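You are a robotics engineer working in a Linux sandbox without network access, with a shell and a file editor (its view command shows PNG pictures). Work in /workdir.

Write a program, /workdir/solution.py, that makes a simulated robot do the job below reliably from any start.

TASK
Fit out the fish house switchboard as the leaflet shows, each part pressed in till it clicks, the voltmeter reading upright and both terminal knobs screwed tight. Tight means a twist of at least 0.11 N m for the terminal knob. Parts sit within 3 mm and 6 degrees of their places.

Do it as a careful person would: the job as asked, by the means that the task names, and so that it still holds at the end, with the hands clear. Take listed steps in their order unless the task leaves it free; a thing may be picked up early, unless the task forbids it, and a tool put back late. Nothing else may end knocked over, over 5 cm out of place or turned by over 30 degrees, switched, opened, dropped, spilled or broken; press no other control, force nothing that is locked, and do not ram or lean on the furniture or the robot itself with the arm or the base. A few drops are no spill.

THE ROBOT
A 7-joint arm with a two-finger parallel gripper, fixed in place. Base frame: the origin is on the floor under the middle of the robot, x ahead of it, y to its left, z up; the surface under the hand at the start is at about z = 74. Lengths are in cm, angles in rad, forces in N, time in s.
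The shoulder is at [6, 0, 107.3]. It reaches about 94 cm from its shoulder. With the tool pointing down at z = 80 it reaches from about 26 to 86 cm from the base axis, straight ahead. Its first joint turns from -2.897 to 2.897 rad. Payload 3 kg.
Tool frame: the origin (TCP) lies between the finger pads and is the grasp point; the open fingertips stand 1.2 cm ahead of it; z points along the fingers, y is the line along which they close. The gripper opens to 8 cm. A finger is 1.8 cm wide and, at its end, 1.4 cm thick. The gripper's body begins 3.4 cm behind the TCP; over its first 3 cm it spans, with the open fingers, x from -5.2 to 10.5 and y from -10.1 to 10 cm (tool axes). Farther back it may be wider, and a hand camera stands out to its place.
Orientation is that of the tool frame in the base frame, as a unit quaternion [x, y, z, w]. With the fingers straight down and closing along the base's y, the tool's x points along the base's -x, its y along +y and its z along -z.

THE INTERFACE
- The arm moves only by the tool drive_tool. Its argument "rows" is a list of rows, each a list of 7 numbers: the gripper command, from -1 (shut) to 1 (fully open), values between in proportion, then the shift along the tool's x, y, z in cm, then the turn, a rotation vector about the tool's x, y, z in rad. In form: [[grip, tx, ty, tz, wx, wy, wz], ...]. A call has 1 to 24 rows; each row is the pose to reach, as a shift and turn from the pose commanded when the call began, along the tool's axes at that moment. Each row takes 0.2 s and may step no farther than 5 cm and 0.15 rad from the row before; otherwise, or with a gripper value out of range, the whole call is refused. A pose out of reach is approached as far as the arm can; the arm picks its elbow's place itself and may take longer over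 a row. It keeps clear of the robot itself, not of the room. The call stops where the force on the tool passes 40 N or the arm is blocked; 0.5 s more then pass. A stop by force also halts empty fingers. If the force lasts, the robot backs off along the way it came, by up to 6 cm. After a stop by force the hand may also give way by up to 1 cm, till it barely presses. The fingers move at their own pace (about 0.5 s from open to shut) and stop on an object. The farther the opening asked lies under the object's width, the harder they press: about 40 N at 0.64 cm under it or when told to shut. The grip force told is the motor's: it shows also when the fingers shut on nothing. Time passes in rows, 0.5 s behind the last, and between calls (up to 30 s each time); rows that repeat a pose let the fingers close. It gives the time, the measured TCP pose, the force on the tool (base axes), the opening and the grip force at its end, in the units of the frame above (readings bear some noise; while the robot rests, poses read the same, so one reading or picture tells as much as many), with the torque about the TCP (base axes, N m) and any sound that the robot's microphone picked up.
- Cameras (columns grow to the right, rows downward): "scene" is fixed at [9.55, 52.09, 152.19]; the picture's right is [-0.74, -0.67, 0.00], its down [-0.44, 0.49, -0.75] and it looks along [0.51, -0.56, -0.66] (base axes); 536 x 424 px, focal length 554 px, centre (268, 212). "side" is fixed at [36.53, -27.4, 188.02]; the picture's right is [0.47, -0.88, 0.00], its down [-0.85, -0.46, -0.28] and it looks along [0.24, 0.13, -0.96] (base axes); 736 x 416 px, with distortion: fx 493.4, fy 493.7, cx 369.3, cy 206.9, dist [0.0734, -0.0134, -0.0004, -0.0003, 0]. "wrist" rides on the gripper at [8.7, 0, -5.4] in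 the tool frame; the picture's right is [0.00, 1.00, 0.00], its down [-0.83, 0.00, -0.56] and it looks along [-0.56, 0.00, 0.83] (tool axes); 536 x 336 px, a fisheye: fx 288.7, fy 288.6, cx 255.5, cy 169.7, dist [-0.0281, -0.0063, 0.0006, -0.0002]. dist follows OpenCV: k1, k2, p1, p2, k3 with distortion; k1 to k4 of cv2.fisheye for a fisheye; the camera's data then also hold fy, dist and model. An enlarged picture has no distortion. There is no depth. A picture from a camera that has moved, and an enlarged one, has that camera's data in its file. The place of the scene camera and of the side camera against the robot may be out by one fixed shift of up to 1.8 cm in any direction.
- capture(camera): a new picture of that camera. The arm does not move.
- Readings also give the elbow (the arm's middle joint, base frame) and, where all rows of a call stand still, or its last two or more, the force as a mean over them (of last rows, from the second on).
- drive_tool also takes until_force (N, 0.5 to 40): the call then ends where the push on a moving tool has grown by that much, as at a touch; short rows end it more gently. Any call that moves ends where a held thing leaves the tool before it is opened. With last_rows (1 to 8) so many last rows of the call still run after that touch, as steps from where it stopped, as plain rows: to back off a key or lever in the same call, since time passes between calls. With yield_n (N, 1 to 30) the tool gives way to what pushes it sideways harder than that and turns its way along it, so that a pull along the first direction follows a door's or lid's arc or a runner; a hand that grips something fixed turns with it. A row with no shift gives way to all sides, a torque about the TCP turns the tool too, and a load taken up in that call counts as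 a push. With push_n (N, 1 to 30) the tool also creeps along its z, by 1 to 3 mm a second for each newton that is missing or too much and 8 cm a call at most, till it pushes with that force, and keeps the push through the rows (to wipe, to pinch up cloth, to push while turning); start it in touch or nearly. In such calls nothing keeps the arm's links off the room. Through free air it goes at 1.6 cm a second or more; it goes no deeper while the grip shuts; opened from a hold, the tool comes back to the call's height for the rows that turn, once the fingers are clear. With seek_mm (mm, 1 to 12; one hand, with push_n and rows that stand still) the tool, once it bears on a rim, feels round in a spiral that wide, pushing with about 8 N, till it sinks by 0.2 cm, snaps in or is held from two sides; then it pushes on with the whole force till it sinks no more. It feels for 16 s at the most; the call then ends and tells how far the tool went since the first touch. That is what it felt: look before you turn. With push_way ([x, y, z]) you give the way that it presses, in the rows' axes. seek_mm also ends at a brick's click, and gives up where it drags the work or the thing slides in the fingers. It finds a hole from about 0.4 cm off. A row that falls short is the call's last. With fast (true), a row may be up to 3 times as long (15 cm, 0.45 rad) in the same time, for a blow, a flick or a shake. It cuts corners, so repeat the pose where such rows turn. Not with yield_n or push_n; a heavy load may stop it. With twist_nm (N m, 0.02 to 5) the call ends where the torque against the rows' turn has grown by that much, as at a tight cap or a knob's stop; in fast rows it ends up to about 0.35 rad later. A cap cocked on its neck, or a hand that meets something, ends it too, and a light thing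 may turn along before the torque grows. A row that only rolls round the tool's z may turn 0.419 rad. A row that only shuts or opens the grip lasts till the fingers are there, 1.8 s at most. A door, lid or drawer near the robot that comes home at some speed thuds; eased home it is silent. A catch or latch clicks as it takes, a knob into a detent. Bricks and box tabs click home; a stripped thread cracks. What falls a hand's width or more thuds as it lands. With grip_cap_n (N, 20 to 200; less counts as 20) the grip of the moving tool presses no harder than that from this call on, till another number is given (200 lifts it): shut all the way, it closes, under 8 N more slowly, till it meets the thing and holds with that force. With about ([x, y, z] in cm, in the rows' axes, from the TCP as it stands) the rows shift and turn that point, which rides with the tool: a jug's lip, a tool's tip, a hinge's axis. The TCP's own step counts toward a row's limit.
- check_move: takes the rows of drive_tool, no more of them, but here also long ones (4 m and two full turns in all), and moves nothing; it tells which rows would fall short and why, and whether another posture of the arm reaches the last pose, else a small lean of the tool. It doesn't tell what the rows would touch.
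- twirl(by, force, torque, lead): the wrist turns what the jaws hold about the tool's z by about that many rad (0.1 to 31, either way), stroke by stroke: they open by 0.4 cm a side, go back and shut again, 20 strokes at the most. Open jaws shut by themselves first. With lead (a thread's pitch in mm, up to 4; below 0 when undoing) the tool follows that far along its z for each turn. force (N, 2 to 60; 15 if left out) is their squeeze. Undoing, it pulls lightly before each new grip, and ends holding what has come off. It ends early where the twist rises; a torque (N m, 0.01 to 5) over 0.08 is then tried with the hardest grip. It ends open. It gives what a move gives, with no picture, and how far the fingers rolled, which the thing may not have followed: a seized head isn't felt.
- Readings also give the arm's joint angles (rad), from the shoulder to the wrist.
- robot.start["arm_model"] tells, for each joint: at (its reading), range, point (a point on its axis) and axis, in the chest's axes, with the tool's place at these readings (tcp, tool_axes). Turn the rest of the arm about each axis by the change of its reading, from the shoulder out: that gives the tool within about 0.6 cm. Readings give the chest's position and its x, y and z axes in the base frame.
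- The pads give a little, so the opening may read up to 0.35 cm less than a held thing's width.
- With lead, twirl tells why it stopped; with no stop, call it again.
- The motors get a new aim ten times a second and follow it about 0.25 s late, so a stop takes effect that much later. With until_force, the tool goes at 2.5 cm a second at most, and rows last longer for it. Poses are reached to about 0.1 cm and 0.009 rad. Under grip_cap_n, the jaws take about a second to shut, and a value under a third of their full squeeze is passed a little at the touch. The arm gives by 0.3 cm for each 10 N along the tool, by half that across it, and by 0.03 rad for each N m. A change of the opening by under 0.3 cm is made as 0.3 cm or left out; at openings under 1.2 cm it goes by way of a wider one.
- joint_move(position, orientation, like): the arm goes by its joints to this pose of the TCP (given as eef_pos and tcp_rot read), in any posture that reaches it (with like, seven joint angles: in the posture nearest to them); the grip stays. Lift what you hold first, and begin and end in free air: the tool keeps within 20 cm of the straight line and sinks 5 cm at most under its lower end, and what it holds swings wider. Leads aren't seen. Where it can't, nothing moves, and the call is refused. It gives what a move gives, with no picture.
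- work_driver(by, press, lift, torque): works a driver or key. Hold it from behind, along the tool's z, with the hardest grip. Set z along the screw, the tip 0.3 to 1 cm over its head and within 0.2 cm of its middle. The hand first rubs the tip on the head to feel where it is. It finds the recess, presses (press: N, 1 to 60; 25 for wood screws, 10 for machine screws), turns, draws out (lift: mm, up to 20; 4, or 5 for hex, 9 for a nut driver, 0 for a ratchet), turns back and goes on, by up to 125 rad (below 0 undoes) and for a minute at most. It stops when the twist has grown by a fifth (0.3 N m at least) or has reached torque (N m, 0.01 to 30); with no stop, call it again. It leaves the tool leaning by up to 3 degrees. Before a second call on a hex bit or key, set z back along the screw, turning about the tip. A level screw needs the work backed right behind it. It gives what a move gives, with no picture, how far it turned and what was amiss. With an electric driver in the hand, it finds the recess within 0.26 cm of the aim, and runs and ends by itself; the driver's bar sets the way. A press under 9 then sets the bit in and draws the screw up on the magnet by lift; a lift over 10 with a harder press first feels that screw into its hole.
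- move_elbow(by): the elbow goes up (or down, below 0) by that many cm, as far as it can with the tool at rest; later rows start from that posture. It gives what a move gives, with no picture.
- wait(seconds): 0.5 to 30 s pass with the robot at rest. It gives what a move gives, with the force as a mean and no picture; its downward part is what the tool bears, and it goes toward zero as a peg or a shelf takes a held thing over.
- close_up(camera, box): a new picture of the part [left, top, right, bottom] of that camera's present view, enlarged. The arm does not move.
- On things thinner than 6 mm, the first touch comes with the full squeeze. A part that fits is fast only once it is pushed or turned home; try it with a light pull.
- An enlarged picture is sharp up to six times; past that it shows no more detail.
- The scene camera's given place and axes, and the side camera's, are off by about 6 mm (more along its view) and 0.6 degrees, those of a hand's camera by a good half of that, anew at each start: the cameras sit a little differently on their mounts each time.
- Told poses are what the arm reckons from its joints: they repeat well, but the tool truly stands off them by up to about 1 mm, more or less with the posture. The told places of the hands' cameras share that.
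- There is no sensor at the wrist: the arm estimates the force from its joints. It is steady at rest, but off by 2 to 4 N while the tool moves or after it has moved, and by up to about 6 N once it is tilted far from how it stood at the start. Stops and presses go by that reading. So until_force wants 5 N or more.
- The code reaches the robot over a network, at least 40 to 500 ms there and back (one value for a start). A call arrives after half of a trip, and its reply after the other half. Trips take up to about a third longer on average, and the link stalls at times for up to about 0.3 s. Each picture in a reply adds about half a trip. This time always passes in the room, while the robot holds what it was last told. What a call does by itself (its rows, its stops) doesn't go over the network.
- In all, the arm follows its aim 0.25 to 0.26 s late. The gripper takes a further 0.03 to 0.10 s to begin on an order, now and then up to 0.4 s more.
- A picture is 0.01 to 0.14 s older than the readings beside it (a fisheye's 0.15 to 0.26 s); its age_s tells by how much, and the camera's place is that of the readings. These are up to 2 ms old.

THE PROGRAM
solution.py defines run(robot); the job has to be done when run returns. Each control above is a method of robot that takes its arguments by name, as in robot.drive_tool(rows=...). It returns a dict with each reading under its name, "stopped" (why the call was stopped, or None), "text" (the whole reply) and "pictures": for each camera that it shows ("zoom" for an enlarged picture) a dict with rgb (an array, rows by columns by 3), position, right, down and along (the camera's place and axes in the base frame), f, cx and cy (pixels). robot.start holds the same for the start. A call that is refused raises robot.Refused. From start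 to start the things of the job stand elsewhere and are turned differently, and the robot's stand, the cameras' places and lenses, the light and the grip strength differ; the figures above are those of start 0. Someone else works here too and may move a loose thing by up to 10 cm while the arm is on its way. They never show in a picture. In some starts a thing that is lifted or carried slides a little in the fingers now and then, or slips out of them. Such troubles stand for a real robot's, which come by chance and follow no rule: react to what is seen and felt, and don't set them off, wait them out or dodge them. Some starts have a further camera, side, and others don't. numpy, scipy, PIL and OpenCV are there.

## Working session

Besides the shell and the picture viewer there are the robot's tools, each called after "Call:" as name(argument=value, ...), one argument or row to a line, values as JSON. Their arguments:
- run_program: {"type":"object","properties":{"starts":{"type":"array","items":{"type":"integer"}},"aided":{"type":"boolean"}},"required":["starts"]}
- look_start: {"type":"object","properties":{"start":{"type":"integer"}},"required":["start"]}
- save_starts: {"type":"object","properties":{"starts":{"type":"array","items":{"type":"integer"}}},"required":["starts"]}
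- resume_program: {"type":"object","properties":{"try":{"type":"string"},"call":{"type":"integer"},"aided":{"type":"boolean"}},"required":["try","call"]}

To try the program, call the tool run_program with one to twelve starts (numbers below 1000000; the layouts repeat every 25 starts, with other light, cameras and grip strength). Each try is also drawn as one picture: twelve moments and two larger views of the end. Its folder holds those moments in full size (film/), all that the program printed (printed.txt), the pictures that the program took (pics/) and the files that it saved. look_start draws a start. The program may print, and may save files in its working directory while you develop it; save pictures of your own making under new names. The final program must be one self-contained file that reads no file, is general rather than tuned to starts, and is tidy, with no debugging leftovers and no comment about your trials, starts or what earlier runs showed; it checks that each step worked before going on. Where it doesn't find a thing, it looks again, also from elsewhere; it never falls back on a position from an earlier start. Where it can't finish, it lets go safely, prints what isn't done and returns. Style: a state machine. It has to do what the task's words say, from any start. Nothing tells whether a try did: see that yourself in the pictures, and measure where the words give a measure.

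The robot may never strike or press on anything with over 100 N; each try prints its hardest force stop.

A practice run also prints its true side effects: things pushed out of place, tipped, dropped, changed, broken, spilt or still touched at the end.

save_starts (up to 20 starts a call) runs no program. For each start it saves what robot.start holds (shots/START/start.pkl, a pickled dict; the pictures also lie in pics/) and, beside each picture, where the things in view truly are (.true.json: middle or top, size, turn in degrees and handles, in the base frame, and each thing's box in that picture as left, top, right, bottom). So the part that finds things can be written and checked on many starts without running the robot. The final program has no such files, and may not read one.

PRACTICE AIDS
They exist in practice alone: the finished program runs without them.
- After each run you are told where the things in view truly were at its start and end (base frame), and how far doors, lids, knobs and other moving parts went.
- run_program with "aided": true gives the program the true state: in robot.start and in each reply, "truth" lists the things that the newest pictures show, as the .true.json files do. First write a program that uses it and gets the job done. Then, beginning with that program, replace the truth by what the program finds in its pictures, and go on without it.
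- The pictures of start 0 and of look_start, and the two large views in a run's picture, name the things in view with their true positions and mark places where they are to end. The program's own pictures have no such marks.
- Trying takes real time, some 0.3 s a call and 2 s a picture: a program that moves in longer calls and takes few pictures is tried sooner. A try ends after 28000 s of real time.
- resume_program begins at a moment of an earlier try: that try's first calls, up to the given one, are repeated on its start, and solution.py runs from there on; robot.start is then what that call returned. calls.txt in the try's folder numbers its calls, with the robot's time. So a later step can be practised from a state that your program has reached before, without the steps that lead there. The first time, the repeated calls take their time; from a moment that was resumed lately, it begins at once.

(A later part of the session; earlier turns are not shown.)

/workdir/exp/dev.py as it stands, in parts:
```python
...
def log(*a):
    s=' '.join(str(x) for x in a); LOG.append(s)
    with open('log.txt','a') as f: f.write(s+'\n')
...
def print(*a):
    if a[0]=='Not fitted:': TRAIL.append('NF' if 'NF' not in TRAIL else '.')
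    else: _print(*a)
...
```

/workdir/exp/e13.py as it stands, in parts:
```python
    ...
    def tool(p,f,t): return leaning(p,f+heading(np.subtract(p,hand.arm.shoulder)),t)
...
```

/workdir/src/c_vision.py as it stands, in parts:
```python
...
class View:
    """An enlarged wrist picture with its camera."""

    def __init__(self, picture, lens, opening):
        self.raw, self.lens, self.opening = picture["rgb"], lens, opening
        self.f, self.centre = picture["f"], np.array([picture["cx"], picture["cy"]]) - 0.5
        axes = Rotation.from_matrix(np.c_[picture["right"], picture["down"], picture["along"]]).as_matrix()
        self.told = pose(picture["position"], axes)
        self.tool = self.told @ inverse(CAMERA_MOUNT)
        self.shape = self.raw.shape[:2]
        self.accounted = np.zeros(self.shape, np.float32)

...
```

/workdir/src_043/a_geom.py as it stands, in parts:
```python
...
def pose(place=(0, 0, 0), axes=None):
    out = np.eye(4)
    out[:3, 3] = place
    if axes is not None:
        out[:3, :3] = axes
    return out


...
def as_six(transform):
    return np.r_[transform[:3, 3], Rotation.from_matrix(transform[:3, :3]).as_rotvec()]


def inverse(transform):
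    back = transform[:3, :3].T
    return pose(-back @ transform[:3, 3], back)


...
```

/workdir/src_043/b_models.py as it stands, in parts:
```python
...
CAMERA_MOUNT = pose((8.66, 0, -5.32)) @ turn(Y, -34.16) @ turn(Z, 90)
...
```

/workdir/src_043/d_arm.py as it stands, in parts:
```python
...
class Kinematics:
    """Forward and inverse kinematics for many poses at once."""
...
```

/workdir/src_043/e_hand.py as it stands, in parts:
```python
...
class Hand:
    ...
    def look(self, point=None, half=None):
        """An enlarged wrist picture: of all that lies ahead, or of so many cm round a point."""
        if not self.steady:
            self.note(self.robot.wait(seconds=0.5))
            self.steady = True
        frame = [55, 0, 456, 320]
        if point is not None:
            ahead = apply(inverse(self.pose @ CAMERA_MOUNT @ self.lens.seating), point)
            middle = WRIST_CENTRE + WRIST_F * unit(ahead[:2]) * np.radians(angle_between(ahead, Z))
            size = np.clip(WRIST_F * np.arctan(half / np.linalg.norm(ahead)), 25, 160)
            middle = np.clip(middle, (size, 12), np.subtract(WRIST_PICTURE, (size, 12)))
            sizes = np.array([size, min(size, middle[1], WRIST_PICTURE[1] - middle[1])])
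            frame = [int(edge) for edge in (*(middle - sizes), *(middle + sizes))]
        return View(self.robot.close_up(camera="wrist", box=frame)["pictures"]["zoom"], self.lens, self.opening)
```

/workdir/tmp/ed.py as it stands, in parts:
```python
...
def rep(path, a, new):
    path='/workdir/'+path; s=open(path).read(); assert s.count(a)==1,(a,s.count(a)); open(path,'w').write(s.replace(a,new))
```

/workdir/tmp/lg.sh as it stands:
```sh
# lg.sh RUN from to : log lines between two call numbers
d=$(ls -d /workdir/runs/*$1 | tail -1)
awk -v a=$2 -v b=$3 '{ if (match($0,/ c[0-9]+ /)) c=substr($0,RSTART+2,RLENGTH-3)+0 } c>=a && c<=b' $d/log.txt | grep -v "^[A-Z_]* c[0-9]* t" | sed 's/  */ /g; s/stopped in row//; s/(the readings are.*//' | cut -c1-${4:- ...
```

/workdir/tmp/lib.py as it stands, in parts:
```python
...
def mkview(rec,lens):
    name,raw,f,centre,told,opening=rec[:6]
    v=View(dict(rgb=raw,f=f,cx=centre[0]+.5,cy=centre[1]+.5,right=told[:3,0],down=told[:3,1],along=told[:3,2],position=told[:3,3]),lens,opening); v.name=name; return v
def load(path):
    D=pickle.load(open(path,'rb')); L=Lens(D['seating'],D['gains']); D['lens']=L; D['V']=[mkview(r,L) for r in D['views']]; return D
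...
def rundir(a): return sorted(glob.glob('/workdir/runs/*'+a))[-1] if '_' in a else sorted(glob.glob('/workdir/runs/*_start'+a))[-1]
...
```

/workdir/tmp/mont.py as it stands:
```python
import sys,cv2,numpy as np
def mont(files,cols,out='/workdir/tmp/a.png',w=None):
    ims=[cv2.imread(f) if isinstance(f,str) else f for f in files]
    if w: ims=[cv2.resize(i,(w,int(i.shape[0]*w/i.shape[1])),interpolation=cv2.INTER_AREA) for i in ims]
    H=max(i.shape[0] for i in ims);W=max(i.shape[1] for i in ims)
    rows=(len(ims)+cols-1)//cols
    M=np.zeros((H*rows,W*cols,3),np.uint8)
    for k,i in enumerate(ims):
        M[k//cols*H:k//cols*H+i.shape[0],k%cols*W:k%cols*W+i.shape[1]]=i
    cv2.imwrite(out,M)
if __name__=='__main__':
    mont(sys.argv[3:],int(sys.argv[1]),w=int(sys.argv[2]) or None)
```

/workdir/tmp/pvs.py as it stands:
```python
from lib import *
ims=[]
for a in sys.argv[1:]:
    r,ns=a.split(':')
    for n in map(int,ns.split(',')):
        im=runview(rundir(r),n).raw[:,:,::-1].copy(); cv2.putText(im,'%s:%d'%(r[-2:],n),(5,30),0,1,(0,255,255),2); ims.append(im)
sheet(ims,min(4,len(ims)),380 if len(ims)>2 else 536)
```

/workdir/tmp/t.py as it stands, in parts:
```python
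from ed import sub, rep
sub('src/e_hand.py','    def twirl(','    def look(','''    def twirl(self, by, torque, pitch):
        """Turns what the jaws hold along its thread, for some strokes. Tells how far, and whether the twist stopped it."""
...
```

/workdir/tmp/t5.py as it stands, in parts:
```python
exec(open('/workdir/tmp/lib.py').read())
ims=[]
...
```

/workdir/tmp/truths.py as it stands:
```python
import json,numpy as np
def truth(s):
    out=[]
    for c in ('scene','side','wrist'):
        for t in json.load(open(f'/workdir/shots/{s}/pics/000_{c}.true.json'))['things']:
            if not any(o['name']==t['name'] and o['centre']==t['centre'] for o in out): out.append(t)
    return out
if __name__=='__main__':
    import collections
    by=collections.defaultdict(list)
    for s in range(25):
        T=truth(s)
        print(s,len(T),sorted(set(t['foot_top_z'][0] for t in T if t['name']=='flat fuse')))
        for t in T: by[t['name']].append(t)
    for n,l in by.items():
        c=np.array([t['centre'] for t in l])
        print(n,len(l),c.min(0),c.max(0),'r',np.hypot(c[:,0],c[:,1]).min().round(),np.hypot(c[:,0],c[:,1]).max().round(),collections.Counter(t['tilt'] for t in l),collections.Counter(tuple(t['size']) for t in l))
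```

View /workdir/tmp/a.png

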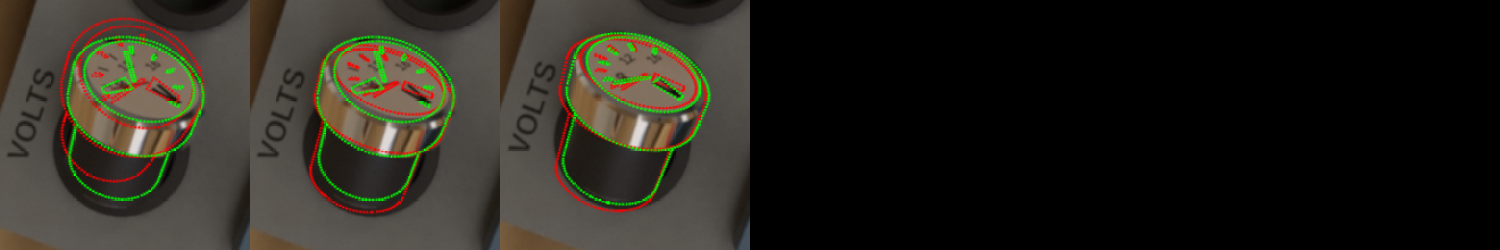

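```bash
cd /workdir/tmp && sh lg.sh 043_start69 1040 1260 170 | grep -vE "rows [0-9]+ at|swing" | head -70; cat ../runs/043_start69/printed.txt | head -5
```

```text
 c1043 look v235 [69. 28.17 81.23] 4.650450808982825
 in hand [ 0.2 -0.06 -0.28] [ 0.72 -0.44 0.48] 0.88
 board fit [ 0.02 -0.07 -0.04] 0.01 0.88 len 54 [69.02 27.99 78.18]
 probe -> True [0.15 0.08 0.49]
 press -> CHECK
 >> 9 relay [40.36 40.12 75.43] sl90 y-59 -> bench [39.99 40.03 75.13] tilt -24 width 2.8
 c1059 look v236 [40.36 40.12 75.43] 4.17581763205193
 look_again relay [40.36 40.12 75.43] sl90 y-59 -> relay [40.44 40.16 75.39] sl90 y-59 0.91
 c1061 t1740 rows 6u at [41.14 38.97 75.66] err [-0.05 0.07 0.01] 0.1 F [-0.9 0.4 1.9] w 4.14 
 c1068 t1751 rows 6u at [39.85 40.29 77.58] err [0. 0.02 0.07] 0.0 F [ 0.8 0.7 -1.3] w 2.8 
 >> 9 relay [39.99 40.03 75.83] sl0 y-59 -> board [68.99 39.56 79.65] tilt 0 width 2.8
 c1077 look v237 [39.99 40.03 75.83] 4.17581763205193
 look_again relay [39.99 40.03 75.83] sl0 y-59 -> relay [40.01 40.08 75.81] sl0 y-59 0.84
 c1079 t1765 rows 4u at [39.95 40.09 77.27] err [-0.06 0.01 0.01] 0.3 F [-1.1 1.7 1.4] w 4.09 
 DROP c1086 relay [68.97 39.6 85.39] 
 c1090 look v238
 c1093 look v239
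 c1094 look v240 [64.49 38.06 78.24] 8
 recognise at [64.49 38.06 78.24] -> relay [68.98 39.57 81.18] sl1 y-90
 >> 9 relay [68.98 39.57 81.18] sl1 y-90 -> board [68.99 39.56 79.65] tilt 0 width 2.8
 c1098 look v241 [68.98 39.57 81.18] 4.17581763205193
 look_again relay [68.98 39.57 81.18] sl1 y-90 -> relay [69.01 39.54 81.19] sl1 y-90 0.96
 c1100 t1789 rows 3u at [68.95 39.57 82.62] err [-0.04 0.02 -0.02] 0.3 F [-0.3 0.9 1.5] w 4.09 
 c1105 look v242 [68.99 39.56 81.7 ] 4.67581763205193
 in hand [ 0.2 -0.04 -0.29] [ 0.46 0.31 -0.15] 0.96
 board fit [ 0.03 -0.05 -0.04] -0.04 0.88 len 41 [69.02 28.01 78.19]
 probe -> False [ 0.1 -0.2 1.4]
 c1130 t1842 rows 6u at [51.92 36.34 77.36] err [-0.02 0.06 0.06] 0.1 F [-0.3 1.7 2.7] w 2.72 
 >> 9 relay [51.99 36.05 75.85] sl1 y-90 -> board [68.99 39.56 79.65] tilt 1 width 2.8
 c1137 look v243 [51.99 36.05 75.85] 4.17581763205193
 look_again relay [51.99 36.05 75.85] sl1 y-90 -> relay [52.04 36.29 75.84] sl1 y-90 0.88
 c1139 t1852 rows 4u at [52.01 36.4 77.37] err [-0. 0.09 0.08] 0.2 F [1.6 1.4 1.5] w 4.12 
 c1146 look v244 [68.99 39.56 81.7 ] 4.67581763205193
 in hand [ 0.17 -0.02 -0.26] [-0.97 0.13 0.13] 0.97
 board fit [ 0.03 -0.06 -0.04] -0.04 0.87 len 41 [69.02 28. 78.19]
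 probe -> False [ 0.15 -0.19 1.43]
 c1171 t1908 rows 6u at [47.96 28.31 77.44] err [0. 0.01 0.04] 0.2 F [0.7 0.4 1.5] w 2.72 
 >> 9 relay [48. 28.04 75.84] sl1 y-90 -> board [68.99 39.56 79.65] tilt 1 width 2.8
 c1178 look v245 [48. 28.04 75.84] 4.17581763205193
 look_again relay [48. 28.04 75.84] sl1 y-90 -> relay [48.01 28.17 75.82] sl1 y-90 0.93
 c1180 t1918 rows 4u at [48. 28.22 77.31] err [-0. 0.03 0.04] 0.1 F [-0.9 1.2 2.2] w 4.12 
 c1187 look v246 [68.99 39.56 81.7 ] 4.67581763205193
 in hand [ 0.16 -0.03 -0.27] [-0.17 -0.15 0.06] 0.95
 board fit [ 0.04 -0.06 -0.04] -0.04 0.88 len 41 [69.03 28.01 78.19]
 probe -> False [ 0.13 -0.19 1.39]
 c1208 t1971 rows 6u at [47.98 44.25 77.35] err [0.03 0.01 0.04] 0.1 F [-1.5 1.5 0.6] w 2.72 
 >> 9 relay [47.99 44.04 75.84] sl1 y-90 -> board [68.99 39.56 79.65] tilt 1 width 2.8
 c1215 look v247 [47.99 44.04 75.84] 4.17581763205193
 look_again relay [47.99 44.04 75.84] sl1 y-90 -> relay [48.01 44.31 75.82] sl1 y-90 0.92
 c1217 t1981 rows 4u at [48.01 44.35 77.25] err [-0. 0.02 -0.02] 0.3 F [-0.7 1. 0.9] w 4.12 
 c1224 look v248 [68.99 39.56 81.7 ] 4.67581763205193
 in hand [ 0.19 -0.03 -0.29] [-0.35 -0.02 0.07] 0.96
 board fit [ 0.04 -0.06 -0.03] -0.04 0.89 len 41 [69.03 28.01 78.2 ]
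 probe -> False [ 0.16 -0.19 1.38]
 c1245 t2034 rows 6u at [39.92 48.24 77.59] err [0.08 0.01 0.3 ] 0.1 F [0.2 1.3 2.2] w 2.72 STOP  6: the force on the tool changed by as much as was asked; the commanded 
 >> 9 relay [39.98 48.03 75.84] sl1 y-60 -> board [68.99 39.56 79.65] tilt 1 width 2.8
 c1250 look v249 [39.98 48.03 75.84] 4.17581763205193
 look_again relay [39.98 48.03 75.84] sl1 y-60 -> relay [39.93 48.18 75.82] sl1 y-60 0.89
 c1252 t2042 rows 4u at [39.98 48.19 77.28] err [ 0.05 -0.01 0.01] 0.2 F [-0.3 0.7 1.7] w 4.12 
 c1259 look v250 [68.99 39.56 81.7 ] 4.67581763205193
 in hand [ 0.22 -0.04 -0.28] [-0.05 -0.01 0.03] 0.95
 board fit [ 0.02 -0.07 -0.04] -0.03 0.88 len 42 [69.02 28. 78.19]
2D83 RECOVER>SURVEY@83 1PRESS>PRESS_ON_TOP@112 [1]3D170 RECOVER>SURVEY@170 1[2]3[3]1D276 RECOVER>SURVEY@276 1[4]1INSERT>PUT_BACK@343 2[5]1D397 RECOVER>SURVEY@397 [6]2D462 RECOVER>SURVEY@462 1SET_DOWN>SURVEY@486 3TW5 INSERT>PUT_BACK@562 2[7]2D631 RECOVER>SURVEY@631 1SET_DOWN>RECOVER@651 RECOVER>SURVEY@651 1TW9 [8]2D714 RECOVER>SURVEY@714 CHOOSE>FINISH@974 SKIP:power outlet 2D1005 RECOVER>SURVEY@1005 2[9]2D1086 RECOVER>SURVEY@1086 1INSERT>PUT_BACK@1126 2INSERT>PUT_BACK@1167 2INSERT>PUT_BACK@1204 2INSERT>PUT_BACK@1241 2INSERT>PUT_BACK@1284 2INSERT>PUT_BACK@1329 2INSERT>PUT_BACK@1371 2INSERT>PUT_BACK@1414 2INSERT>PUT_BACK@1458 2INSERT>PUT_BACK@1502 2INSERT>PUT_BACK@1548 1CHOOSE>FINISH@1557 SKIP:relay 1INSERT>PUT_BACK@1597 2CARRY>RECOVER@1612 RECOVER>SURVEY@1612 1CARRY>RECOVER@1625 RECOVER>SURVEY@1625 3D1675 RECOVER>SURVEY@1675 1CARRY>RECOVER@1693 RECOVER>SURVEY@1693 2CARRY>PUT_BACK@1725 2CARRY>PUT_BACK@1743 2CARRY>RECOVER@1758 RECOVER>SURVEY@1758 1CARRY>RECOVER@1772 RECOVER>SURVEY@1772 1SET_DOWN>SURVEY@1794 1CARRY>RECOVER@1807 RECOVER>FINISH@1807 SKIP:relay 3D1852 RECOVER>SURVEY@1852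 1CARRY>RECOVER@1870 RECOVER>SURVEY@1870 3SET_DOWN>RECOVER@1918 RECOVER>SURVEY@1918 3[10]2CARRY>RECOVER@2009 RECOVER>SURVEY@2009 3D2059 RECOVER>SURVEY@2059 1SET_DOWN>SURVEY@2090 2[11]3D2181 RECOVER>SURVEY@2181 1[12]
calls 2228 pics 339 t 3485.8 cpu 304 real 3447
```

```bash
cd /workdir/tmp && sh lg.sh 043_start69 1040 1056 150; echo; sh lg.sh 043_start69 1105 1127 150;  FIRST=3 python pvs.py 043_start69:235,242,244,241
```

```text
 c1040 t1716 swing at [69.04 28.1 85.84] err [ 0.04 -0.01 -0.04] q [ 0.4 0.7 -0. 1.6 0. 0.8 -1.2] dq 0.01 w 3.44 
 c1041 t1717 rows 1 at [69. 28.08 84.45] err [-0. -0.03 0.1 ] 0.2 F [0. 1.7 0.6] w 3.44 
 c1043 look v235 [69. 28.17 81.23] 4.650450808982825
 in hand [ 0.2 -0.06 -0.28] [ 0.72 -0.44 0.48] 0.88
 board fit [ 0.02 -0.07 -0.04] 0.01 0.88 len 54 [69.02 27.99 78.18]
 c1044 t1721 rows 8 at [68.98 28.2 81.63] err [ 0. -0.05 0.1 ] 0.4 F [ 0.4 -1.9 2.9] w 3.42 
 c1045 t1722 rows 2 at [69. 28.2 81.01] err [ 0.02 -0.02 0.03] 0.3 F [ 1.2 -0.3 2.1] w 3.42 
 c1046 t1723 rows 3 at [69.03 28.18 80.42] err [ 0.03 -0.03 0.06] 0.3 F [ 0.5 -2.4 2.5] w 3.42 
 c1047 t1724 rows 2 at [69.04 28.1 80.01] err [ 0.03 -0.07 0.24] 0.2 F [-1.7 -3. 5.7] w 3.42 
 c1048 t1725 rows 2 at [69.06 28.09 79.93] err [ 0.08 -0.03 0.57] 0.3 F [-1.3 -3. 10. ] w 3.42 M [-0.05 0.05 -0.02] 
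 c1049 t1726 rows 1 at [69.06 28.09 79.92] err [0.1 0.01 0.64] 0.3 F [-2.1 -3.4 12. ] w 3.42 M [-0.06 0.05 -0.01] 
 probe -> True [0.15 0.08 0.49]
 c1050 t1727 rows 1 at [69.09 28.08 79.92] err [ 0.03 -0.01 0.6 ] 0.3 F [-5.3 -3.2 13.1] w 3.44 M [-0.06 0.07 0. ] 
 c1051 t1728 rows 2 at [69.08 28.08 79.9 ] err [0.16 0.08 0.98] 0.5 F [-2.9 -2.2 16.6] w 3.44 M [-0.02 0.05 -0.02] 
 c1052 t1729 rows 2 at [69.06 28.02 79.79] err [0.25 0.09 1.24] 0.6 F [-2.1 -1.6 21.3] w 3.44 M [-0.08 0.2 -0.05] snap 
 c1053 t1730 rows 1 at [69.06 28.03 79.8 ] err [0. 0.01 0.01] 0.3 F [-1.3 -0.9 2.6] w 3.44 
 c1054 t1731 rows 1 at [69.06 28.04 79.8 ] err [0. 0.02 0.01] 0.4 F [-0.1 1.1 1.7] w 4.45 
 c1055 t1732 rows 1 at [69.05 28.03 83.39] err [-0.01 0.01 0. ] 0.4 F [-0.3 2. 0.2] w 4.45 
 press -> CHECK
 >> 9 relay [40.36 40.12 75.43] sl90 y-59 -> bench [39.99 40.03 75.13] tilt -24 width 2.8
 c1056 t1735 swing at [41.08 38.86 82.69] err [-0.04 -0.01 0. ] q [ 0.7 0.4 0.1 2.3 0.9 0.5 -2.1] dq 0.05 w 4.45 

 c1105 look v242 [68.99 39.56 81.7 ] 4.67581763205193
 in hand [ 0.2 -0.04 -0.29] [ 0.46 0.31 -0.15] 0.96
 board fit [ 0.03 -0.05 -0.04] -0.04 0.88 len 41 [69.02 28.01 78.19]
 c1106 t1795 rows 8 at [69.01 39.62 82.74] err [ 0.03 -0.1 0.68] 0.2 F [-4.7 -3.7 11.3] w 2.72 M [-0.17 0.08 -0.01] 
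 c1107 t1798 rows 8 at [69.02 39.53 82.63] err [ 0.04 -0.03 0.57] 0.2 F [-4.8 -1.7 10.5] w 2.72 M [-0.23 0.13 -0.02] 
 c1108 t1800 rows 8 at [69.02 39.92 82.88] err [0.04 0.04 0.82] 0.3 F [-3.5 -1.4 12.3] w 2.72 M [-0.2 0.05 0. ] 
 c1109 t1802 rows 8 at [69.17 39.72 82.81] err [ 0.03 -0. 0.75] 0.1 F [-6. -0.9 12. ] w 2.72 M [-0.33 0.16 -0.09] 
 c1110 t1804 rows 8 at [68.84 39.8 82.88] err [0.02 0.08 0.82] 0.2 F [-2.9 -0.9 11.9] w 2.72 M [-0.36 0.33 -0.06] 
 c1111 t1806 rows 8 at [69.03 39.56 82.66] err [-0.07 -0.05 0.6 ] 0.2 F [-4.9 -0.7 9.2] w 2.72 M [-0.46 0.09 0.02] 
 c1112 t1809 rows 8 at [68.92 39.96 82.87] err [0.05 0.12 0.81] 0.1 F [-2.6 -1.3 11.7] w 2.72 M [-0.18 0.17 0.05] 
 c1113 t1811 rows 8 at [69.11 39.9 82.84] err [0.01 0.06 0.78] 0.1 F [-3.9 -0.4 13.2] w 2.72 M [-0.33 0.09 -0.01] 
 c1114 t1813 rows 8 at [69.01 39.58 82.65] err [ 0.14 -0.03 0.59] 0.2 F [1. 0.1 8.6] w 2.72 M [-0.35 0.08 0.12] 
 c1115 t1816 rows 8 at [68.99 39.43 82.48] err [0.01 0.03 0.42] 0.4 F [1.1 1.2 7.6] w 2.72 
 c1116 t1816 rows 1 at [69.02 39.48 82.35] err [0.02 0.06 0.52] 0.1 F [-1.4 -0.6 9.7] w 2.72 M [-0.15 0.11 0.03] 
 c1117 t1817 rows 1 at [69.01 39.47 82.35] err [0.03 0.06 0.65] 0.3 F [-0.6 -0.7 11.3] w 2.72 M [-0.14 0.07 0.03] 
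 c1118 t1819 rows 8 at [69.01 39.55 82.41] err [ 0.03 -0.49 0.35] 0.6 F [ -2.8 -10.3 7.9] w 2.72 
 c1119 t1820 rows 2 at [69.01 39.54 82.4 ] err [ 0.07 -0.34 0.64] 0.3 F [-1.9 -8.9 11.5] w 2.72 M [-0.15 0.17 0.09] 
 c1120 t1823 rows 8 at [69.04 39.54 82.4 ] err [-0.26 -0.18 0.34] 0.7 F [-9.2 -7.3 9.5] w 2.72 M [-0.17 0.23 0.03] 
 c1121 t1824 rows 2 at [69.02 39.53 82.37] err [-0.14 -0.08 0.62] 0.3 F [-6.2 -5.8 11.6] w 2.72 M [-0.13 0.1 0. ] 
 c1122 t1826 rows 8 at [68.97 39.6 82.7 ] err [ 0.31 -0.12 0.64] 0.7 F [ 5.3 -3. 8.2] w 2.72 M [-0.26 -0.13 0.06] 
 c1123 t1828 rows 8 at [69.08 39.57 82.64] err [-0.13 0.07 0.58] 0.1 F [-7.1 -1.3 10.7] w 2.72 M [-0.27 0.15 0. ] 
 c1124 t1830 rows 8 at [68.81 40.05 82.88] err [0.05 0.1 0.82] 0.2 F [-2.1 -1. 13.5] w 2.72 M [-0.18 0.16 0. ] 
 c1125 t1833 rows 8 at [69.23 40.04 82.84] err [0.02 0.09 0.78] 0.2 F [-4.5 -1.8 13. ] w 2.72 M [-0.09 -0.13 0.06] 
 c1126 t1835 rows 8 at [68.78 39.62 82.86] err [0.02 0.12 0.8 ] 0.3 F [-1.4 0.4 11.6] w 2.72 M [-0.29 0.17 0.02] 
 probe -> False [ 0.1 -0.2 1.4]
 c1127 t1836 rows 1 at [68.72 39.53 84.53] err [-0.04 0.03 -0.03] 0.1 F [0.2 0.9 0.1] w 2.72 
```

View /workdir/tmp/a.png

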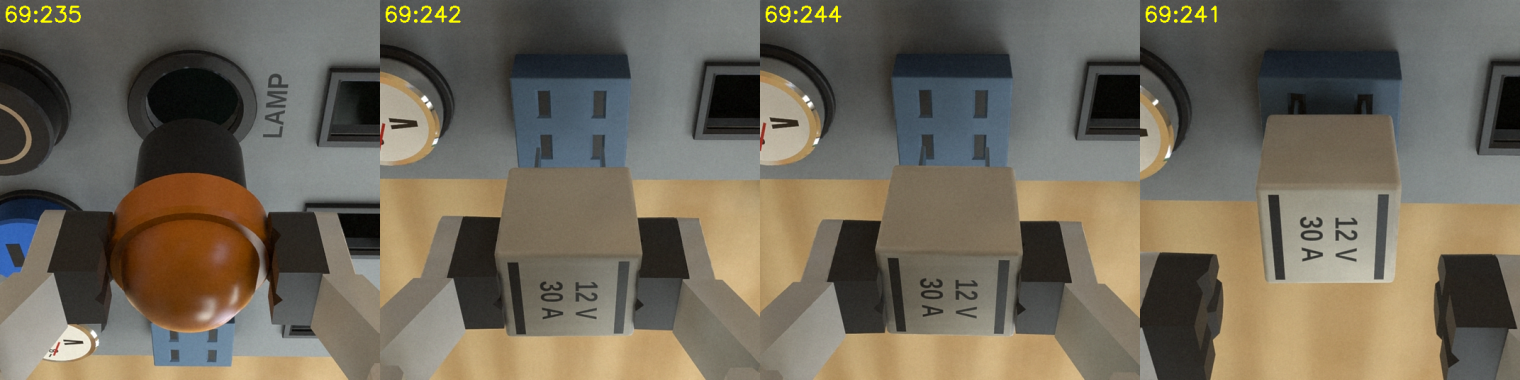

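```bash
cd /workdir/tmp && cat > bias.py <<'E'
import re,glob,sys,numpy as np
np.set_printoptions(precision=2,suppress=True,linewidth=200)
for d in sorted(sum((glob.glob('/workdir/runs/%s_*'%r) for r in sys.argv[1:]),[])):
    L=open(d+'/log.txt').read()
    H=np.array([m[1].split() for m in re.finditer(r'in hand \[(.*?)\]',L)],float)
    B=np.array([m[1].split() for m in re.finditer(r'board fit \[(.*?)\]',L)][1:],float)
    cal=re.findall(r'cal \[(.*?)\] \[(.*?)\] \S+ (\S+)',L)[-1]
    print(d[-12:],len(H),'hand',np.median(H,0),'board',np.median(B,0)[2].round(2),'cal',np.array(cal[0].split(),float),cal[1].split()[2],cal[2],'probeF',L.count('probe -> False'))
E
python bias.py 040 042 043; cat tfp_after.txt
```

```text
040_start100 24 hand [-0.01  0.01  0.02] board -0.01 cal [-0.02  0.32  0.13 -0.01  0.12 -0.09] 78.1 0.92 probeF 0
040_start101 24 hand [ 0.01 -0.03  0.01] board 0.0 cal [ 0.09 -0.01 -0.11  0.02  0.16 -0.59] 78.19 0.96 probeF 0
040_start102 24 hand [ 0.01 -0.01  0.04] board -0.02 cal [-0.18  0.12  0.51 -0.03  0.35  0.39] 78.24 0.95 probeF 0
040_start103 24 hand [-0.01 -0.03  0.02] board -0.02 cal [-0.68  0.24 -0.25  0.14  0.39  0.1 ] 78.2 0.95 probeF 0
040_start104 24 hand [ 0.02 -0.02  0.03] board -0.01 cal [ 0.15  0.4   0.44 -0.1  -0.01  0.07] 78.18 0.94 probeF 0
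040_start105 24 hand [-0.01 -0.04  0.03] board -0.02 cal [-0.27  0.1   0.11 -0.05 -0.18 -0.03] 78.16 0.96 probeF 0
040_start106 24 hand [ 0.03  0.02 -0.02] board 0.0 cal [-0.08  0.08 -0.86 -0.04  0.25 -0.22] 78.17 0.95 probeF 0
040_start107 24 hand [ 0.01 -0.03  0.02] board -0.01 cal [-0.03  0.02  0.29 -0.25  0.35  0.1 ] 78.21 0.93 probeF 0
040_start108 24 hand [-0.01 -0.02  0.02] board 0.0 cal [ 0.15 -0.47 -0.21 -0.2   0.04  0.03] 78.15 0.93 probeF 0
040_start109 16 hand [-0.01 -0.01  0.07] board -0.0 cal [ 0.12 -0.02  0.03  0.1   0.03  0.12] 78.22 0.91 probeF 0
040_start110 24 hand [0.   0.   0.02] board -0.01 cal [-0.2  -0.17 -0.64 -0.26  0.15 -0.02] 78.19 0.94 probeF 0
040_start111 24 hand [0.01 0.   0.01] board 0.0 cal [ 0.47 -0.02 -0.27 -0.42  0.07 -0.18] 78.21 0.96 probeF 0
042_start112 24 hand [0.01 0.   0.02] board 0.0 cal [-0.04  0.11 -0.09 -0.12 -0.08  0.72] 78.17 0.93 probeF 0
042_start113 24 hand [-0.01 -0.05  0.01] board -0.01 cal [-0.09  0.25 -0.67  0.18 -0.01  0.14] 78.26 0.93 probeF 0
042_start114 24 hand [-0.01 -0.01  0.03] board -0.01 cal [-0.04  0.01  0.47 -0.28  0.14  0.13] 78.19 0.96 probeF 0
042_start115 24 hand [ 0.   -0.03  0.01] board -0.01 cal [ 0.18  0.03  0.12  0.28 -0.26  0.14] 78.17 0.96 probeF 0
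042_start116 24 hand [0.01 0.   0.  ] board 0.01 cal [-0.05 -0.13 -0.32 -0.28  0.05  0.03] 78.13 0.92 probeF 0
042_start117 24 hand [ 0.01 -0.01  0.01] board 0.0 cal [ 0.09 -0.36 -0.5  -0.15  0.52  0.45] 78.21 0.94 probeF 0
042_start118 24 hand [ 0.   -0.01  0.02] board 0.0 cal [-0.11 -0.08 -0.04 -0.18 -0.34 -0.01] 78.14 0.94 probeF 0
042_start119 24 hand [ 0.   -0.03  0.04] board -0.01 cal [-0.24 -0.07  0.44  0.17 -0.15 -0.05] 78.17 0.94 probeF 0
042_start120 24 hand [ 0.01 -0.06  0.03] board -0.02 cal [0.14 0.41 0.36 0.19 0.47 0.26] 78.11 0.95 probeF 0
042_start121 24 hand [-0.01 -0.01  0.01] board -0.02 cal [ 0.16  0.42 -0.31 -0.12  0.58  0.04] 78.21 0.94 probeF 0
042_start122 24 hand [ 0.01 -0.03  0.04] board -0.02 cal [-0.37  0.17 -0.52  0.06 -0.21  0.01] 78.21 0.93 probeF 0
042_start123 24 hand [ 0.01 -0.03  0.01] board -0.01 cal [ 0.21 -0.23 -0.23  0.01 -0.26  0.03] 78.2 0.96 probeF 0
/043_start51 17 hand [ 0.   -0.02  0.01] board -0.02 cal [-0.3   0.35 -0.63  0.2   0.2  -0.37] 78.14 0.94 probeF 0
/043_start53 15 hand [-0.01 -0.03  0.02] board -0.02 cal [-0.17 -0.4   0.33 -0.02 -0.11 -0.4 ] 78.19 0.93 probeF 0
/043_start54 18 hand [-0.01 -0.02  0.03] board -0.01 cal [ 0.45 -0.09  0.04  0.09  0.14  0.05] 78.21 0.95 probeF 0
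/043_start57 13 hand [ 0.   -0.02  0.04] board -0.02 cal [-0.14 -0.08 -0.12  0.05  0.28 -0.04] 78.17 0.93 probeF 0
/043_start60 20 hand [ 0.01  0.06 -0.01] board 0.02 cal [ 0.08  0.39  0.16 -0.47 -0.09  0.09] 78.25 0.89 probeF 0
/043_start62 16 hand [ 0.03 -0.01  0.04] board -0.02 cal [-0.06 -0.09 -0.25 -0.04  0.26  0.01] 78.17 0.94 probeF 0
/043_start66 16 hand [-0.01  0.03  0.04] board 0.01 cal [ 0.36 -0.18  0.64  0.05 -0.14  0.09] 78.14 0.91 probeF 0
/043_start69 28 hand [ 0.17 -0.03 -0.27] board -0.03 cal [ 0.2   0.27 -1.2  -0.06  0.01 -0.25] 78.23 0.94 probeF 14
53
```

```bash
cd /workdir/tmp && grep -E "cal \[|in hand|board fit" ../runs/043_start69/log.txt | cut -c1-110 | head -34; sed -n 1,32p ../runs/043_start69/log.txt | cut -c1-150
```

```text
    board fit [ 1.05  1.15 -0.95] -0.37 0.86 len 258 [69.14 27.52 77.25]
    cal [ 0.21  0.28 -1.2  -0.05 -0.   -0.26] [69.   28.06 78.23] -89.94 0.94
    cal [ 0.2   0.27 -1.2  -0.06  0.01 -0.25] [69.   28.06 78.23] -89.94 0.94
    in hand [ 0.03 -0.01 -0.08] [-0.07  0.73  0.06] 0.89
    in hand [0.04 0.   0.08] [-0.   -0.75  0.01] 0.31
    board fit [ 0.02 -0.06 -0.03] -0.01 0.85 len 44 [69.03 28.   78.2 ]
    in hand [ 0.02 -0.04 -0.1 ] [ 0.04  0.87 -0.03] 0.93
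    in hand [-0.02 -0.02 -0.1 ] [ 0.03  0.65 -0.02] 0.43
    board fit [ 0.02 -0.04  0.  ] -0.01 0.83 len 35 [69.03 28.02 78.23]
    in hand [ 0.02 -0.02  0.02] [-0.04  0.63  0.03] 0.98
    in hand [ 0.01 -0.02  0.03] [ 0.02  0.2  -0.04] 0.64
    board fit [ 0.04 -0.02 -0.02] -0.00 0.91 len 34 [69.04 28.04 78.21]
    in hand [ 0.27 -0.03 -0.33] [-0.56 -0.42 -0.08] 0.82
    board fit [ 0.01 -0.02 -0.02] 0.00 1.00 len 45 [69.01 28.04 78.21]
    in hand [ 0.11 -0.03 -0.21] [ 0.   -0.38 -0.29] 0.99
    board fit [-0.02 -0.08 -0.02] -0.01 0.89 len 17 [68.99 27.99 78.21]
    in hand [ 0.13 -0.02 -0.23] [-0.   -0.38 -0.41] 0.96
    board fit [-0.03 -0.06 -0.02] 0.00 0.87 len 20 [68.97 28.   78.21]
    in hand [ 0.24 -0.04 -0.32] [-0.17 -0.2   0.  ] 0.93
    board fit [ 0.03 -0.05 -0.02] -0.01 0.87 len 64 [69.03 28.02 78.21]
    in hand [ 0.25 -0.02 -0.31] [-0.28 -0.07 -0.01] 0.92
    board fit [ 0.07 -0.04 -0.02] 0.00 0.89 len 64 [69.07 28.03 78.2 ]
    in hand [ 0.24 -0.04 -0.31] [ 0.46 -0.26  0.53] 0.98
    board fit [ 0.03 -0.07 -0.02] -0.00 0.99 len 41 [69.04 27.99 78.21]
    in hand [ 0.2  -0.06 -0.28] [ 0.72 -0.44  0.48] 0.88
    board fit [ 0.02 -0.07 -0.04] 0.01 0.88 len 54 [69.02 27.99 78.18]
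    in hand [ 0.2  -0.04 -0.29] [ 0.46  0.31 -0.15] 0.96
    board fit [ 0.03 -0.05 -0.04] -0.04 0.88 len 41 [69.02 28.01 78.19]
    in hand [ 0.17 -0.02 -0.26] [-0.97  0.13  0.13] 0.97
    board fit [ 0.03 -0.06 -0.04] -0.04 0.87 len 41 [69.02 28.   78.19]
    in hand [ 0.16 -0.03 -0.27] [-0.17 -0.15  0.06] 0.95
    board fit [ 0.04 -0.06 -0.04] -0.04 0.88 len 41 [69.03 28.01 78.19]
    in hand [ 0.19 -0.03 -0.29] [-0.35 -0.02  0.07] 0.96
    board fit [ 0.04 -0.06 -0.03] -0.04 0.89 len 41 [69.03 28.01 78.2 ]
FIND_BOARD c0 t0 cpu0
   c1 t1 swing at [ 43.04  -0.01 106.01] err [ 0.03 -0.03  0.01] q [ 0.  -0.4 -0.   2.5 -0.   1.2 -0. ] dq 0.00 w 8.01  
   c3 look v0
    board fit [ 1.05  1.15 -0.95] -0.37 0.86 len 258 [69.14 27.52 77.25]
CALIBRATE c3 t2 cpu1
   c4 t6 swing at [69.88 29.63 88.8 ] err [-0.03  0.04  0.01] q [0.3 0.7 0.  1.7 1.1 1.  1. ] dq 0.01 w 8.01  
   c6 look v1 [69.18 34.52 77.25] 17
   c7 t9 swing at [67.93 13.34 93.89] err [0.02 0.06 0.05] q [ 0.2  0.4 -0.   1.9  0.   0.9 -0. ] dq 0.01 w 8.01  
   c9 look v2 [69.09 20.52 77.26] 17
   c10 t14 swing at [68.78 14.64 93.82] err [-0.02 -0.02 -0.02] q [ 0.3  0.4 -0.   1.8  0.   0.9  1.6] dq 0.03 w 8.01  
   c12 look v3 [69.09 20.52 77.26] 17
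   c13 t18 swing at [69.88 29.59 88.84] err [-0.03  0.    0.05] q [0.3 0.7 0.  1.7 1.1 1.  1. ] dq 0.01 w 8.01  
   c15 look v4 [69.18 34.52 77.25] 17
    cal [ 0.21  0.28 -1.2  -0.05 -0.   -0.26] [69.   28.06 78.23] -89.94 0.94
    cal [ 0.2   0.27 -1.2  -0.06  0.01 -0.25] [69.   28.06 78.23] -89.94 0.94
SURVEY c15 t19 cpu2
   c16 t22 swing at [ 75.32  26.01 101.52] err [ 0.01  0.06 -0.03] q [ 0.4  0.7  0.   1.2 -0.   1.2  0. ] dq 0.01 w 8.01  
   c18 look v5
    leaflet (array([ 5.51, 23.09, -4.19]), np.float64(0.6))
   c19 look v6 [84.24  4.48 75.03] 7.403432713054027
    recognise at [84.24  4.48 75.03] -> fuse cover [84.29  4.93 75.21] sl0 y146
   c20 look v7 [82.42 16.57 75.03] 3
    recognise at [82.42 16.57 75.03] -> black knob [82.49 16.51 74.92] sl0 y0
   c21 look v8 [73.27 52.69 75.03] 4.920640648363479
    recognise at [73.27 52.69 75.03] -> USB charger [72.98 51.15 75.83] sl0 y-138
   c22 look v9 [85.97 32.76 75.03] 4.360902254587973
    recognise at [85.97 32.76 75.03] -> voltmeter [85.   32.18 75.84] sl0 y23
SURVEY c22 t24 cpu9
   c23 t34 swing at [ 73.05  -4.43 101.52] err [ 0.07  0.09 -0.03] q [-0.1  0.4 -0.   1.6  0.   1.1  0. ] dq 0.00 w 8.01  
   c25 look v10
   c26 look v11 [60.    1.28 75.83] 9
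    rack fit [-0.01 -0.25 -0.01] 0.05 0.84 len 37 [59.99  1.03 75.82]
```

```bash
cd /workdir/tmp && cat > mount.py <<'E'
from lib import *
import re
for r in sys.argv[1:]:
    d=rundir(r); L=open(d+'/log.txt').read(); V=pickle.load(open(d+'/views.pkl','rb'))
    ds=[]
    for m in re.finditer(r'at \[([^\]]*)\] err[^\n]*\n(?:[A-Z_]+ c[^\n]*\n)*   c\d+ look v(\d+)',L):
        n=int(m[2])
        if n<len(V): tool=V[n][4]@inverse(CAMERA_MOUNT); ds.append(tool[:3,:3].T@(tool[:3,3]-np.array(m[1].split(),float)))
    print(r,len(ds),np.median(ds,0),json.load(open(d+'/pics/000_wrist.json')).get('f'))
E
python mount.py 043_start69 043_start66 042_start113 040_start106; cat ../runs/043_start69/pics/000_wrist.json; echo; cat ../runs/043_start66/pics/000_wrist.json; echo; cat tfp_after.txt
```

```text
043_start69 236 [-0.23  0.02  0.31] 288.7
043_start66 226 [-0.02  0.03 -0.02] 288.7
042_start113 84 [-0.02  0.02 -0.  ] 288.7
040_start106 83 [-0.04  0.    0.02] 288.7
{"position": [31.53, 9.42, 111.25], "right": [-0.0013, 1.0, -0.0001], "down": [0.8263, 0.0012, 0.5633], "along": [0.5633, 0.0008, -0.8263], "f": 288.7, "cx": 255.5, "cy": 169.7, "fy": 288.6, "dist": [-0.0281, -0.0063, 0.0006, -0.0002], "model": "fisheye", "age_s": 0.206}
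{"position": [32.42, -18.09, 109.32], "right": [-0.0017, 1.0, 0.0001], "down": [0.827, 0.0014, 0.5622], "along": [0.5622, 0.001, -0.827], "f": 288.7, "cx": 255.5, "cy": 169.7, "fy": 288.6, "dist": [-0.0281, -0.0063, 0.0006, -0.0002], "model": "fisheye", "age_s": 0.221}
53
```

```bash
cd /workdir/tmp && python - <<'E'
from ed import sub, rep
rep('src/c_vision.py',"""    def __init__(self, picture, lens, opening):
        self.raw, self.lens, self.opening = picture["rgb"], lens, opening
""","""    def __init__(self, picture, lens, tool, opening):
        self.raw, self.lens, self.tool, self.opening = picture["rgb"], lens, tool, opening
""")
rep('src/c_vision.py',"""        self.tool = self.told @ inverse(CAMERA_MOUNT)
""","")
rep('src/e_hand.py',"""        return View(self.robot.close_up(camera="wrist", box=frame)["pictures"]["zoom"], self.lens, self.opening)""","""        picture = self.robot.close_up(camera="wrist", box=frame)["pictures"]["zoom"]
        return View(picture, self.lens, self.pose, self.opening)""")
rep('tmp/lib.py',"position=told[:3,3]),lens,opening)","position=told[:3,3]),lens,told@inverse(CAMERA_MOUNT),opening)")
E
ls ../shots | tr '\n' ' '; cat > mount2.py <<'E'
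from lib import *
import collections
for f in sorted(glob.glob('/workdir/shots/*/start.pkl'),key=lambda f:int(f.split('/')[-2])):
    s=pickle.load(open(f,'rb')); p=s['pictures']['wrist']
    T=pose(s['eef_pos'],Rotation.from_quat(s['tcp_rot']).as_matrix()); C=pose(p['position'],Rotation.from_matrix(np.c_[p['right'],p['down'],p['along']]).as_matrix())
    x=as_six(inverse(CAMERA_MOUNT)@inverse(T)@C); K=Kinematics(s)
    key=(p['f'],p['cx'],p['cy'],p['rgb'].shape)
    if np.abs(x[:3]).max()>0.06 or np.abs(x[3:]).max()>0.005 or key!=(288.7,255.5,169.7,(336,536,3)) or '-v' in sys.argv: print(f.split('/')[-2],x[:3],np.degrees(x[3:]),key,K.shoulder,s['gripper_width'])
E
python mount2.py; sed -n 1,45p ../src/d_arm.py
```

```text
0 1 10 11 12 13 14 15 16 17 18 19 2 20 21 22 23 24 3 4 5 6 7 8 9 # ---------------------------------------------------------------- the arm's kinematics

TOOL_DOWN = np.diag([-1.0, 1.0, -1.0])

# The elbow and the wrist stay bent by this much (rad), since the arm may flip over where they are straight.
ELBOW_BEND, WRIST_BEND, WRIST_SWIVEL = 0.5, 0.22, 2.0
ARM_LENGTH, WRIST_BEHIND, WRIST_ASIDE = 72.2, 20.7, 8.8
LEVERS = np.array([75, 75, 40, 55, 22, 25, 12])


def twist_of(axes):
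    """The heading (rad) that tool axes have once their lean from straight down is taken out."""
    along = axes[:, :, 2]
    lean = unit(np.cross(-Z, along)) * np.arccos(np.clip(-along[:, 2], -1, 1))[:, None]
    level = Rotation.from_rotvec(-lean).as_matrix() @ axes
    return np.arctan2(-level[:, 1, 0], -level[:, 0, 0])


def leaning(place, facing, tilt):
    """A tool pose whose camera lies on the side of that heading, and whose fingers are swung that way by the tilt."""
    return pose(place) @ turn(Z, facing + 180) @ pose(axes=TOOL_DOWN) @ turn(Y, tilt)


class Kinematics:
    """Forward and inverse kinematics for many poses at once."""

    def __init__(self, start):
        model = start["arm_model"]
        chest = pose(start["chest position"], np.transpose(start["chest axes"]))
        self.at = np.array(model["at"])
        self.low, self.high = np.transpose(model["range"])
        self.points = apply(chest, model["point"])
        self.axes = unit(np.array(model["axis"]) @ chest[:3, :3].T)
        self.tool = chest @ pose(model["tcp"], np.transpose(model["tool_axes"]))
        self.shoulder = self.points[0]
        self.skew = np.array([np.cross(np.eye(3), axis) for axis in self.axes])

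    def forward(self, joints):
        """Tool poses, and each joint's point and axis."""
        count = len(joints)
        turned, shift = np.tile(np.eye(3), (count, 1, 1)), np.zeros((count, 3))
        points, axes = np.zeros((2, count, 7, 3))
        for j, skew in enumerate(self.skew):
            points[:, j], axes[:, j] = turned @ self.points[j] + shift, turned @ self.axes[j]
            angle = (joints[:, j] - self.at[j])[:, None, None]
```

Call:
save_starts(
  starts=[69,900001,900002,900003,900004,900005,900006,900007,900008,900009,900010,900011,900012,900013,900014,900015,900016,900017,900018,900019],
)

```text
shots/69: start.pkl, pics/000_scene.true.json, pics/000_wrist.true.json, pics/000_side.true.json
shots/900001: start.pkl, pics/000_scene.true.json, pics/000_wrist.true.json, pics/000_side.true.json
shots/900002: start.pkl, pics/000_scene.true.json, pics/000_wrist.true.json, pics/000_side.true.json
shots/900003: start.pkl, pics/000_scene.true.json, pics/000_wrist.true.json, pics/000_side.true.json
shots/900004: start.pkl, pics/000_scene.true.json, pics/000_wrist.true.json, pics/000_side.true.json
shots/900005: start.pkl, pics/000_scene.true.json, pics/000_wrist.true.json, pics/000_side.true.json
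shots/900006: start.pkl, pics/000_scene.true.json, pics/000_wrist.true.json, pics/000_side.true.json
shots/900007: start.pkl, pics/000_scene.true.json, pics/000_wrist.true.json, pics/000_side.true.json
shots/900008: start.pkl, pics/000_scene.true.json, pics/000_wrist.true.json, pics/000_side.true.json
shots/900009: start.pkl, pics/000_scene.true.json, pics/000_wrist.true.json, pics/000_side.true.json
shots/900010: start.pkl, pics/000_scene.true.json, pics/000_wrist.true.json, pics/000_side.true.json
shots/900011: start.pkl, pics/000_scene.true.json, pics/000_wrist.true.json, pics/000_side.true.json
shots/900012: start.pkl, pics/000_scene.true.json, pics/000_wrist.true.json, pics/000_side.true.json
shots/900013: start.pkl, pics/000_scene.true.json, pics/000_wrist.true.json, pics/000_side.true.json
shots/900014: start.pkl, pics/000_scene.true.json, pics/000_wrist.true.json, pics/000_side.true.json
shots/900015: start.pkl, pics/000_scene.true.json, pics/000_wrist.true.json, pics/000_side.true.json
shots/900016: start.pkl, pics/000_scene.true.json, pics/000_wrist.true.json, pics/000_side.true.json
shots/900017: start.pkl, pics/000_scene.true.json, pics/000_wrist.true.json, pics/000_side.true.json
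shots/900018: start.pkl, pics/000_scene.true.json, pics/000_wrist.true.json, pics/000_side.true.json
shots/900019: start.pkl, pics/000_scene.true.json, pics/000_wrist.true.json, pics/000_side.true.json
```

```bash
cd /workdir/tmp && python mount2.py; python mount2.py -v | tail -8; cat tfp_after.txt; python mount.py $(ls ../runs | grep -E "^0(25|29|34|35|36|40|41|42)_" | tr '\n' ' ') 2>&1 | awk '{s=$0; gsub(/[\[\]]/," ",s); split(s,a," "); if (a[3]^2+a[5]^2>0.01) print $0}'
```

```text
69 [-0.04  0.01  0.4 ] [-0.01  0.04 -0.07] (288.7, 255.5, 169.7, (336, 536, 3)) [  6.01   0.02 107.29] 8.01
900012 [ 0.   -0.04 -0.05] [-0.02  0.08 -0.04] (288.7, 255.5, 169.7, (336, 536, 3)) [  5.99   0.   107.31] 8.0
900013 [-0.03  0.04  0.01] [-0.02  0.06 -0.11] (288.7, 255.5, 169.7, (336, 536, 3)) [  5.98   0.01 107.28] 8.0
900014 [-0.04 -0.02 -0.03] [-0.02  0.   -0.  ] (288.7, 255.5, 169.7, (336, 536, 3)) [  6.    0.  107.3] 8.0
900015 [-0.03 -0.01 -0.02] [-0.06 -0.03 -0.01] (288.7, 255.5, 169.7, (336, 536, 3)) [  6.     0.01 107.3 ] 7.99
900016 [ 0.02  0.01 -0.01] [-0.11  0.02 -0.07] (288.7, 255.5, 169.7, (336, 536, 3)) [  6.     0.   107.28] 8.0
900017 [ 0.01  0.   -0.04] [-0.03  0.    0.04] (288.7, 255.5, 169.7, (336, 536, 3)) [  6.    0.  107.3] 8.0
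900018 [-0.04  0.01  0.03] [-0.04  0.06  0.03] (288.7, 255.5, 169.7, (336, 536, 3)) [  5.99   0.01 107.31] 8.0
900019 [ 0.02 -0.02 -0.03] [-0.1  -0.06  0.02] (288.7, 255.5, 169.7, (336, 536, 3)) [  6.    -0.01 107.31] 8.0
53
```

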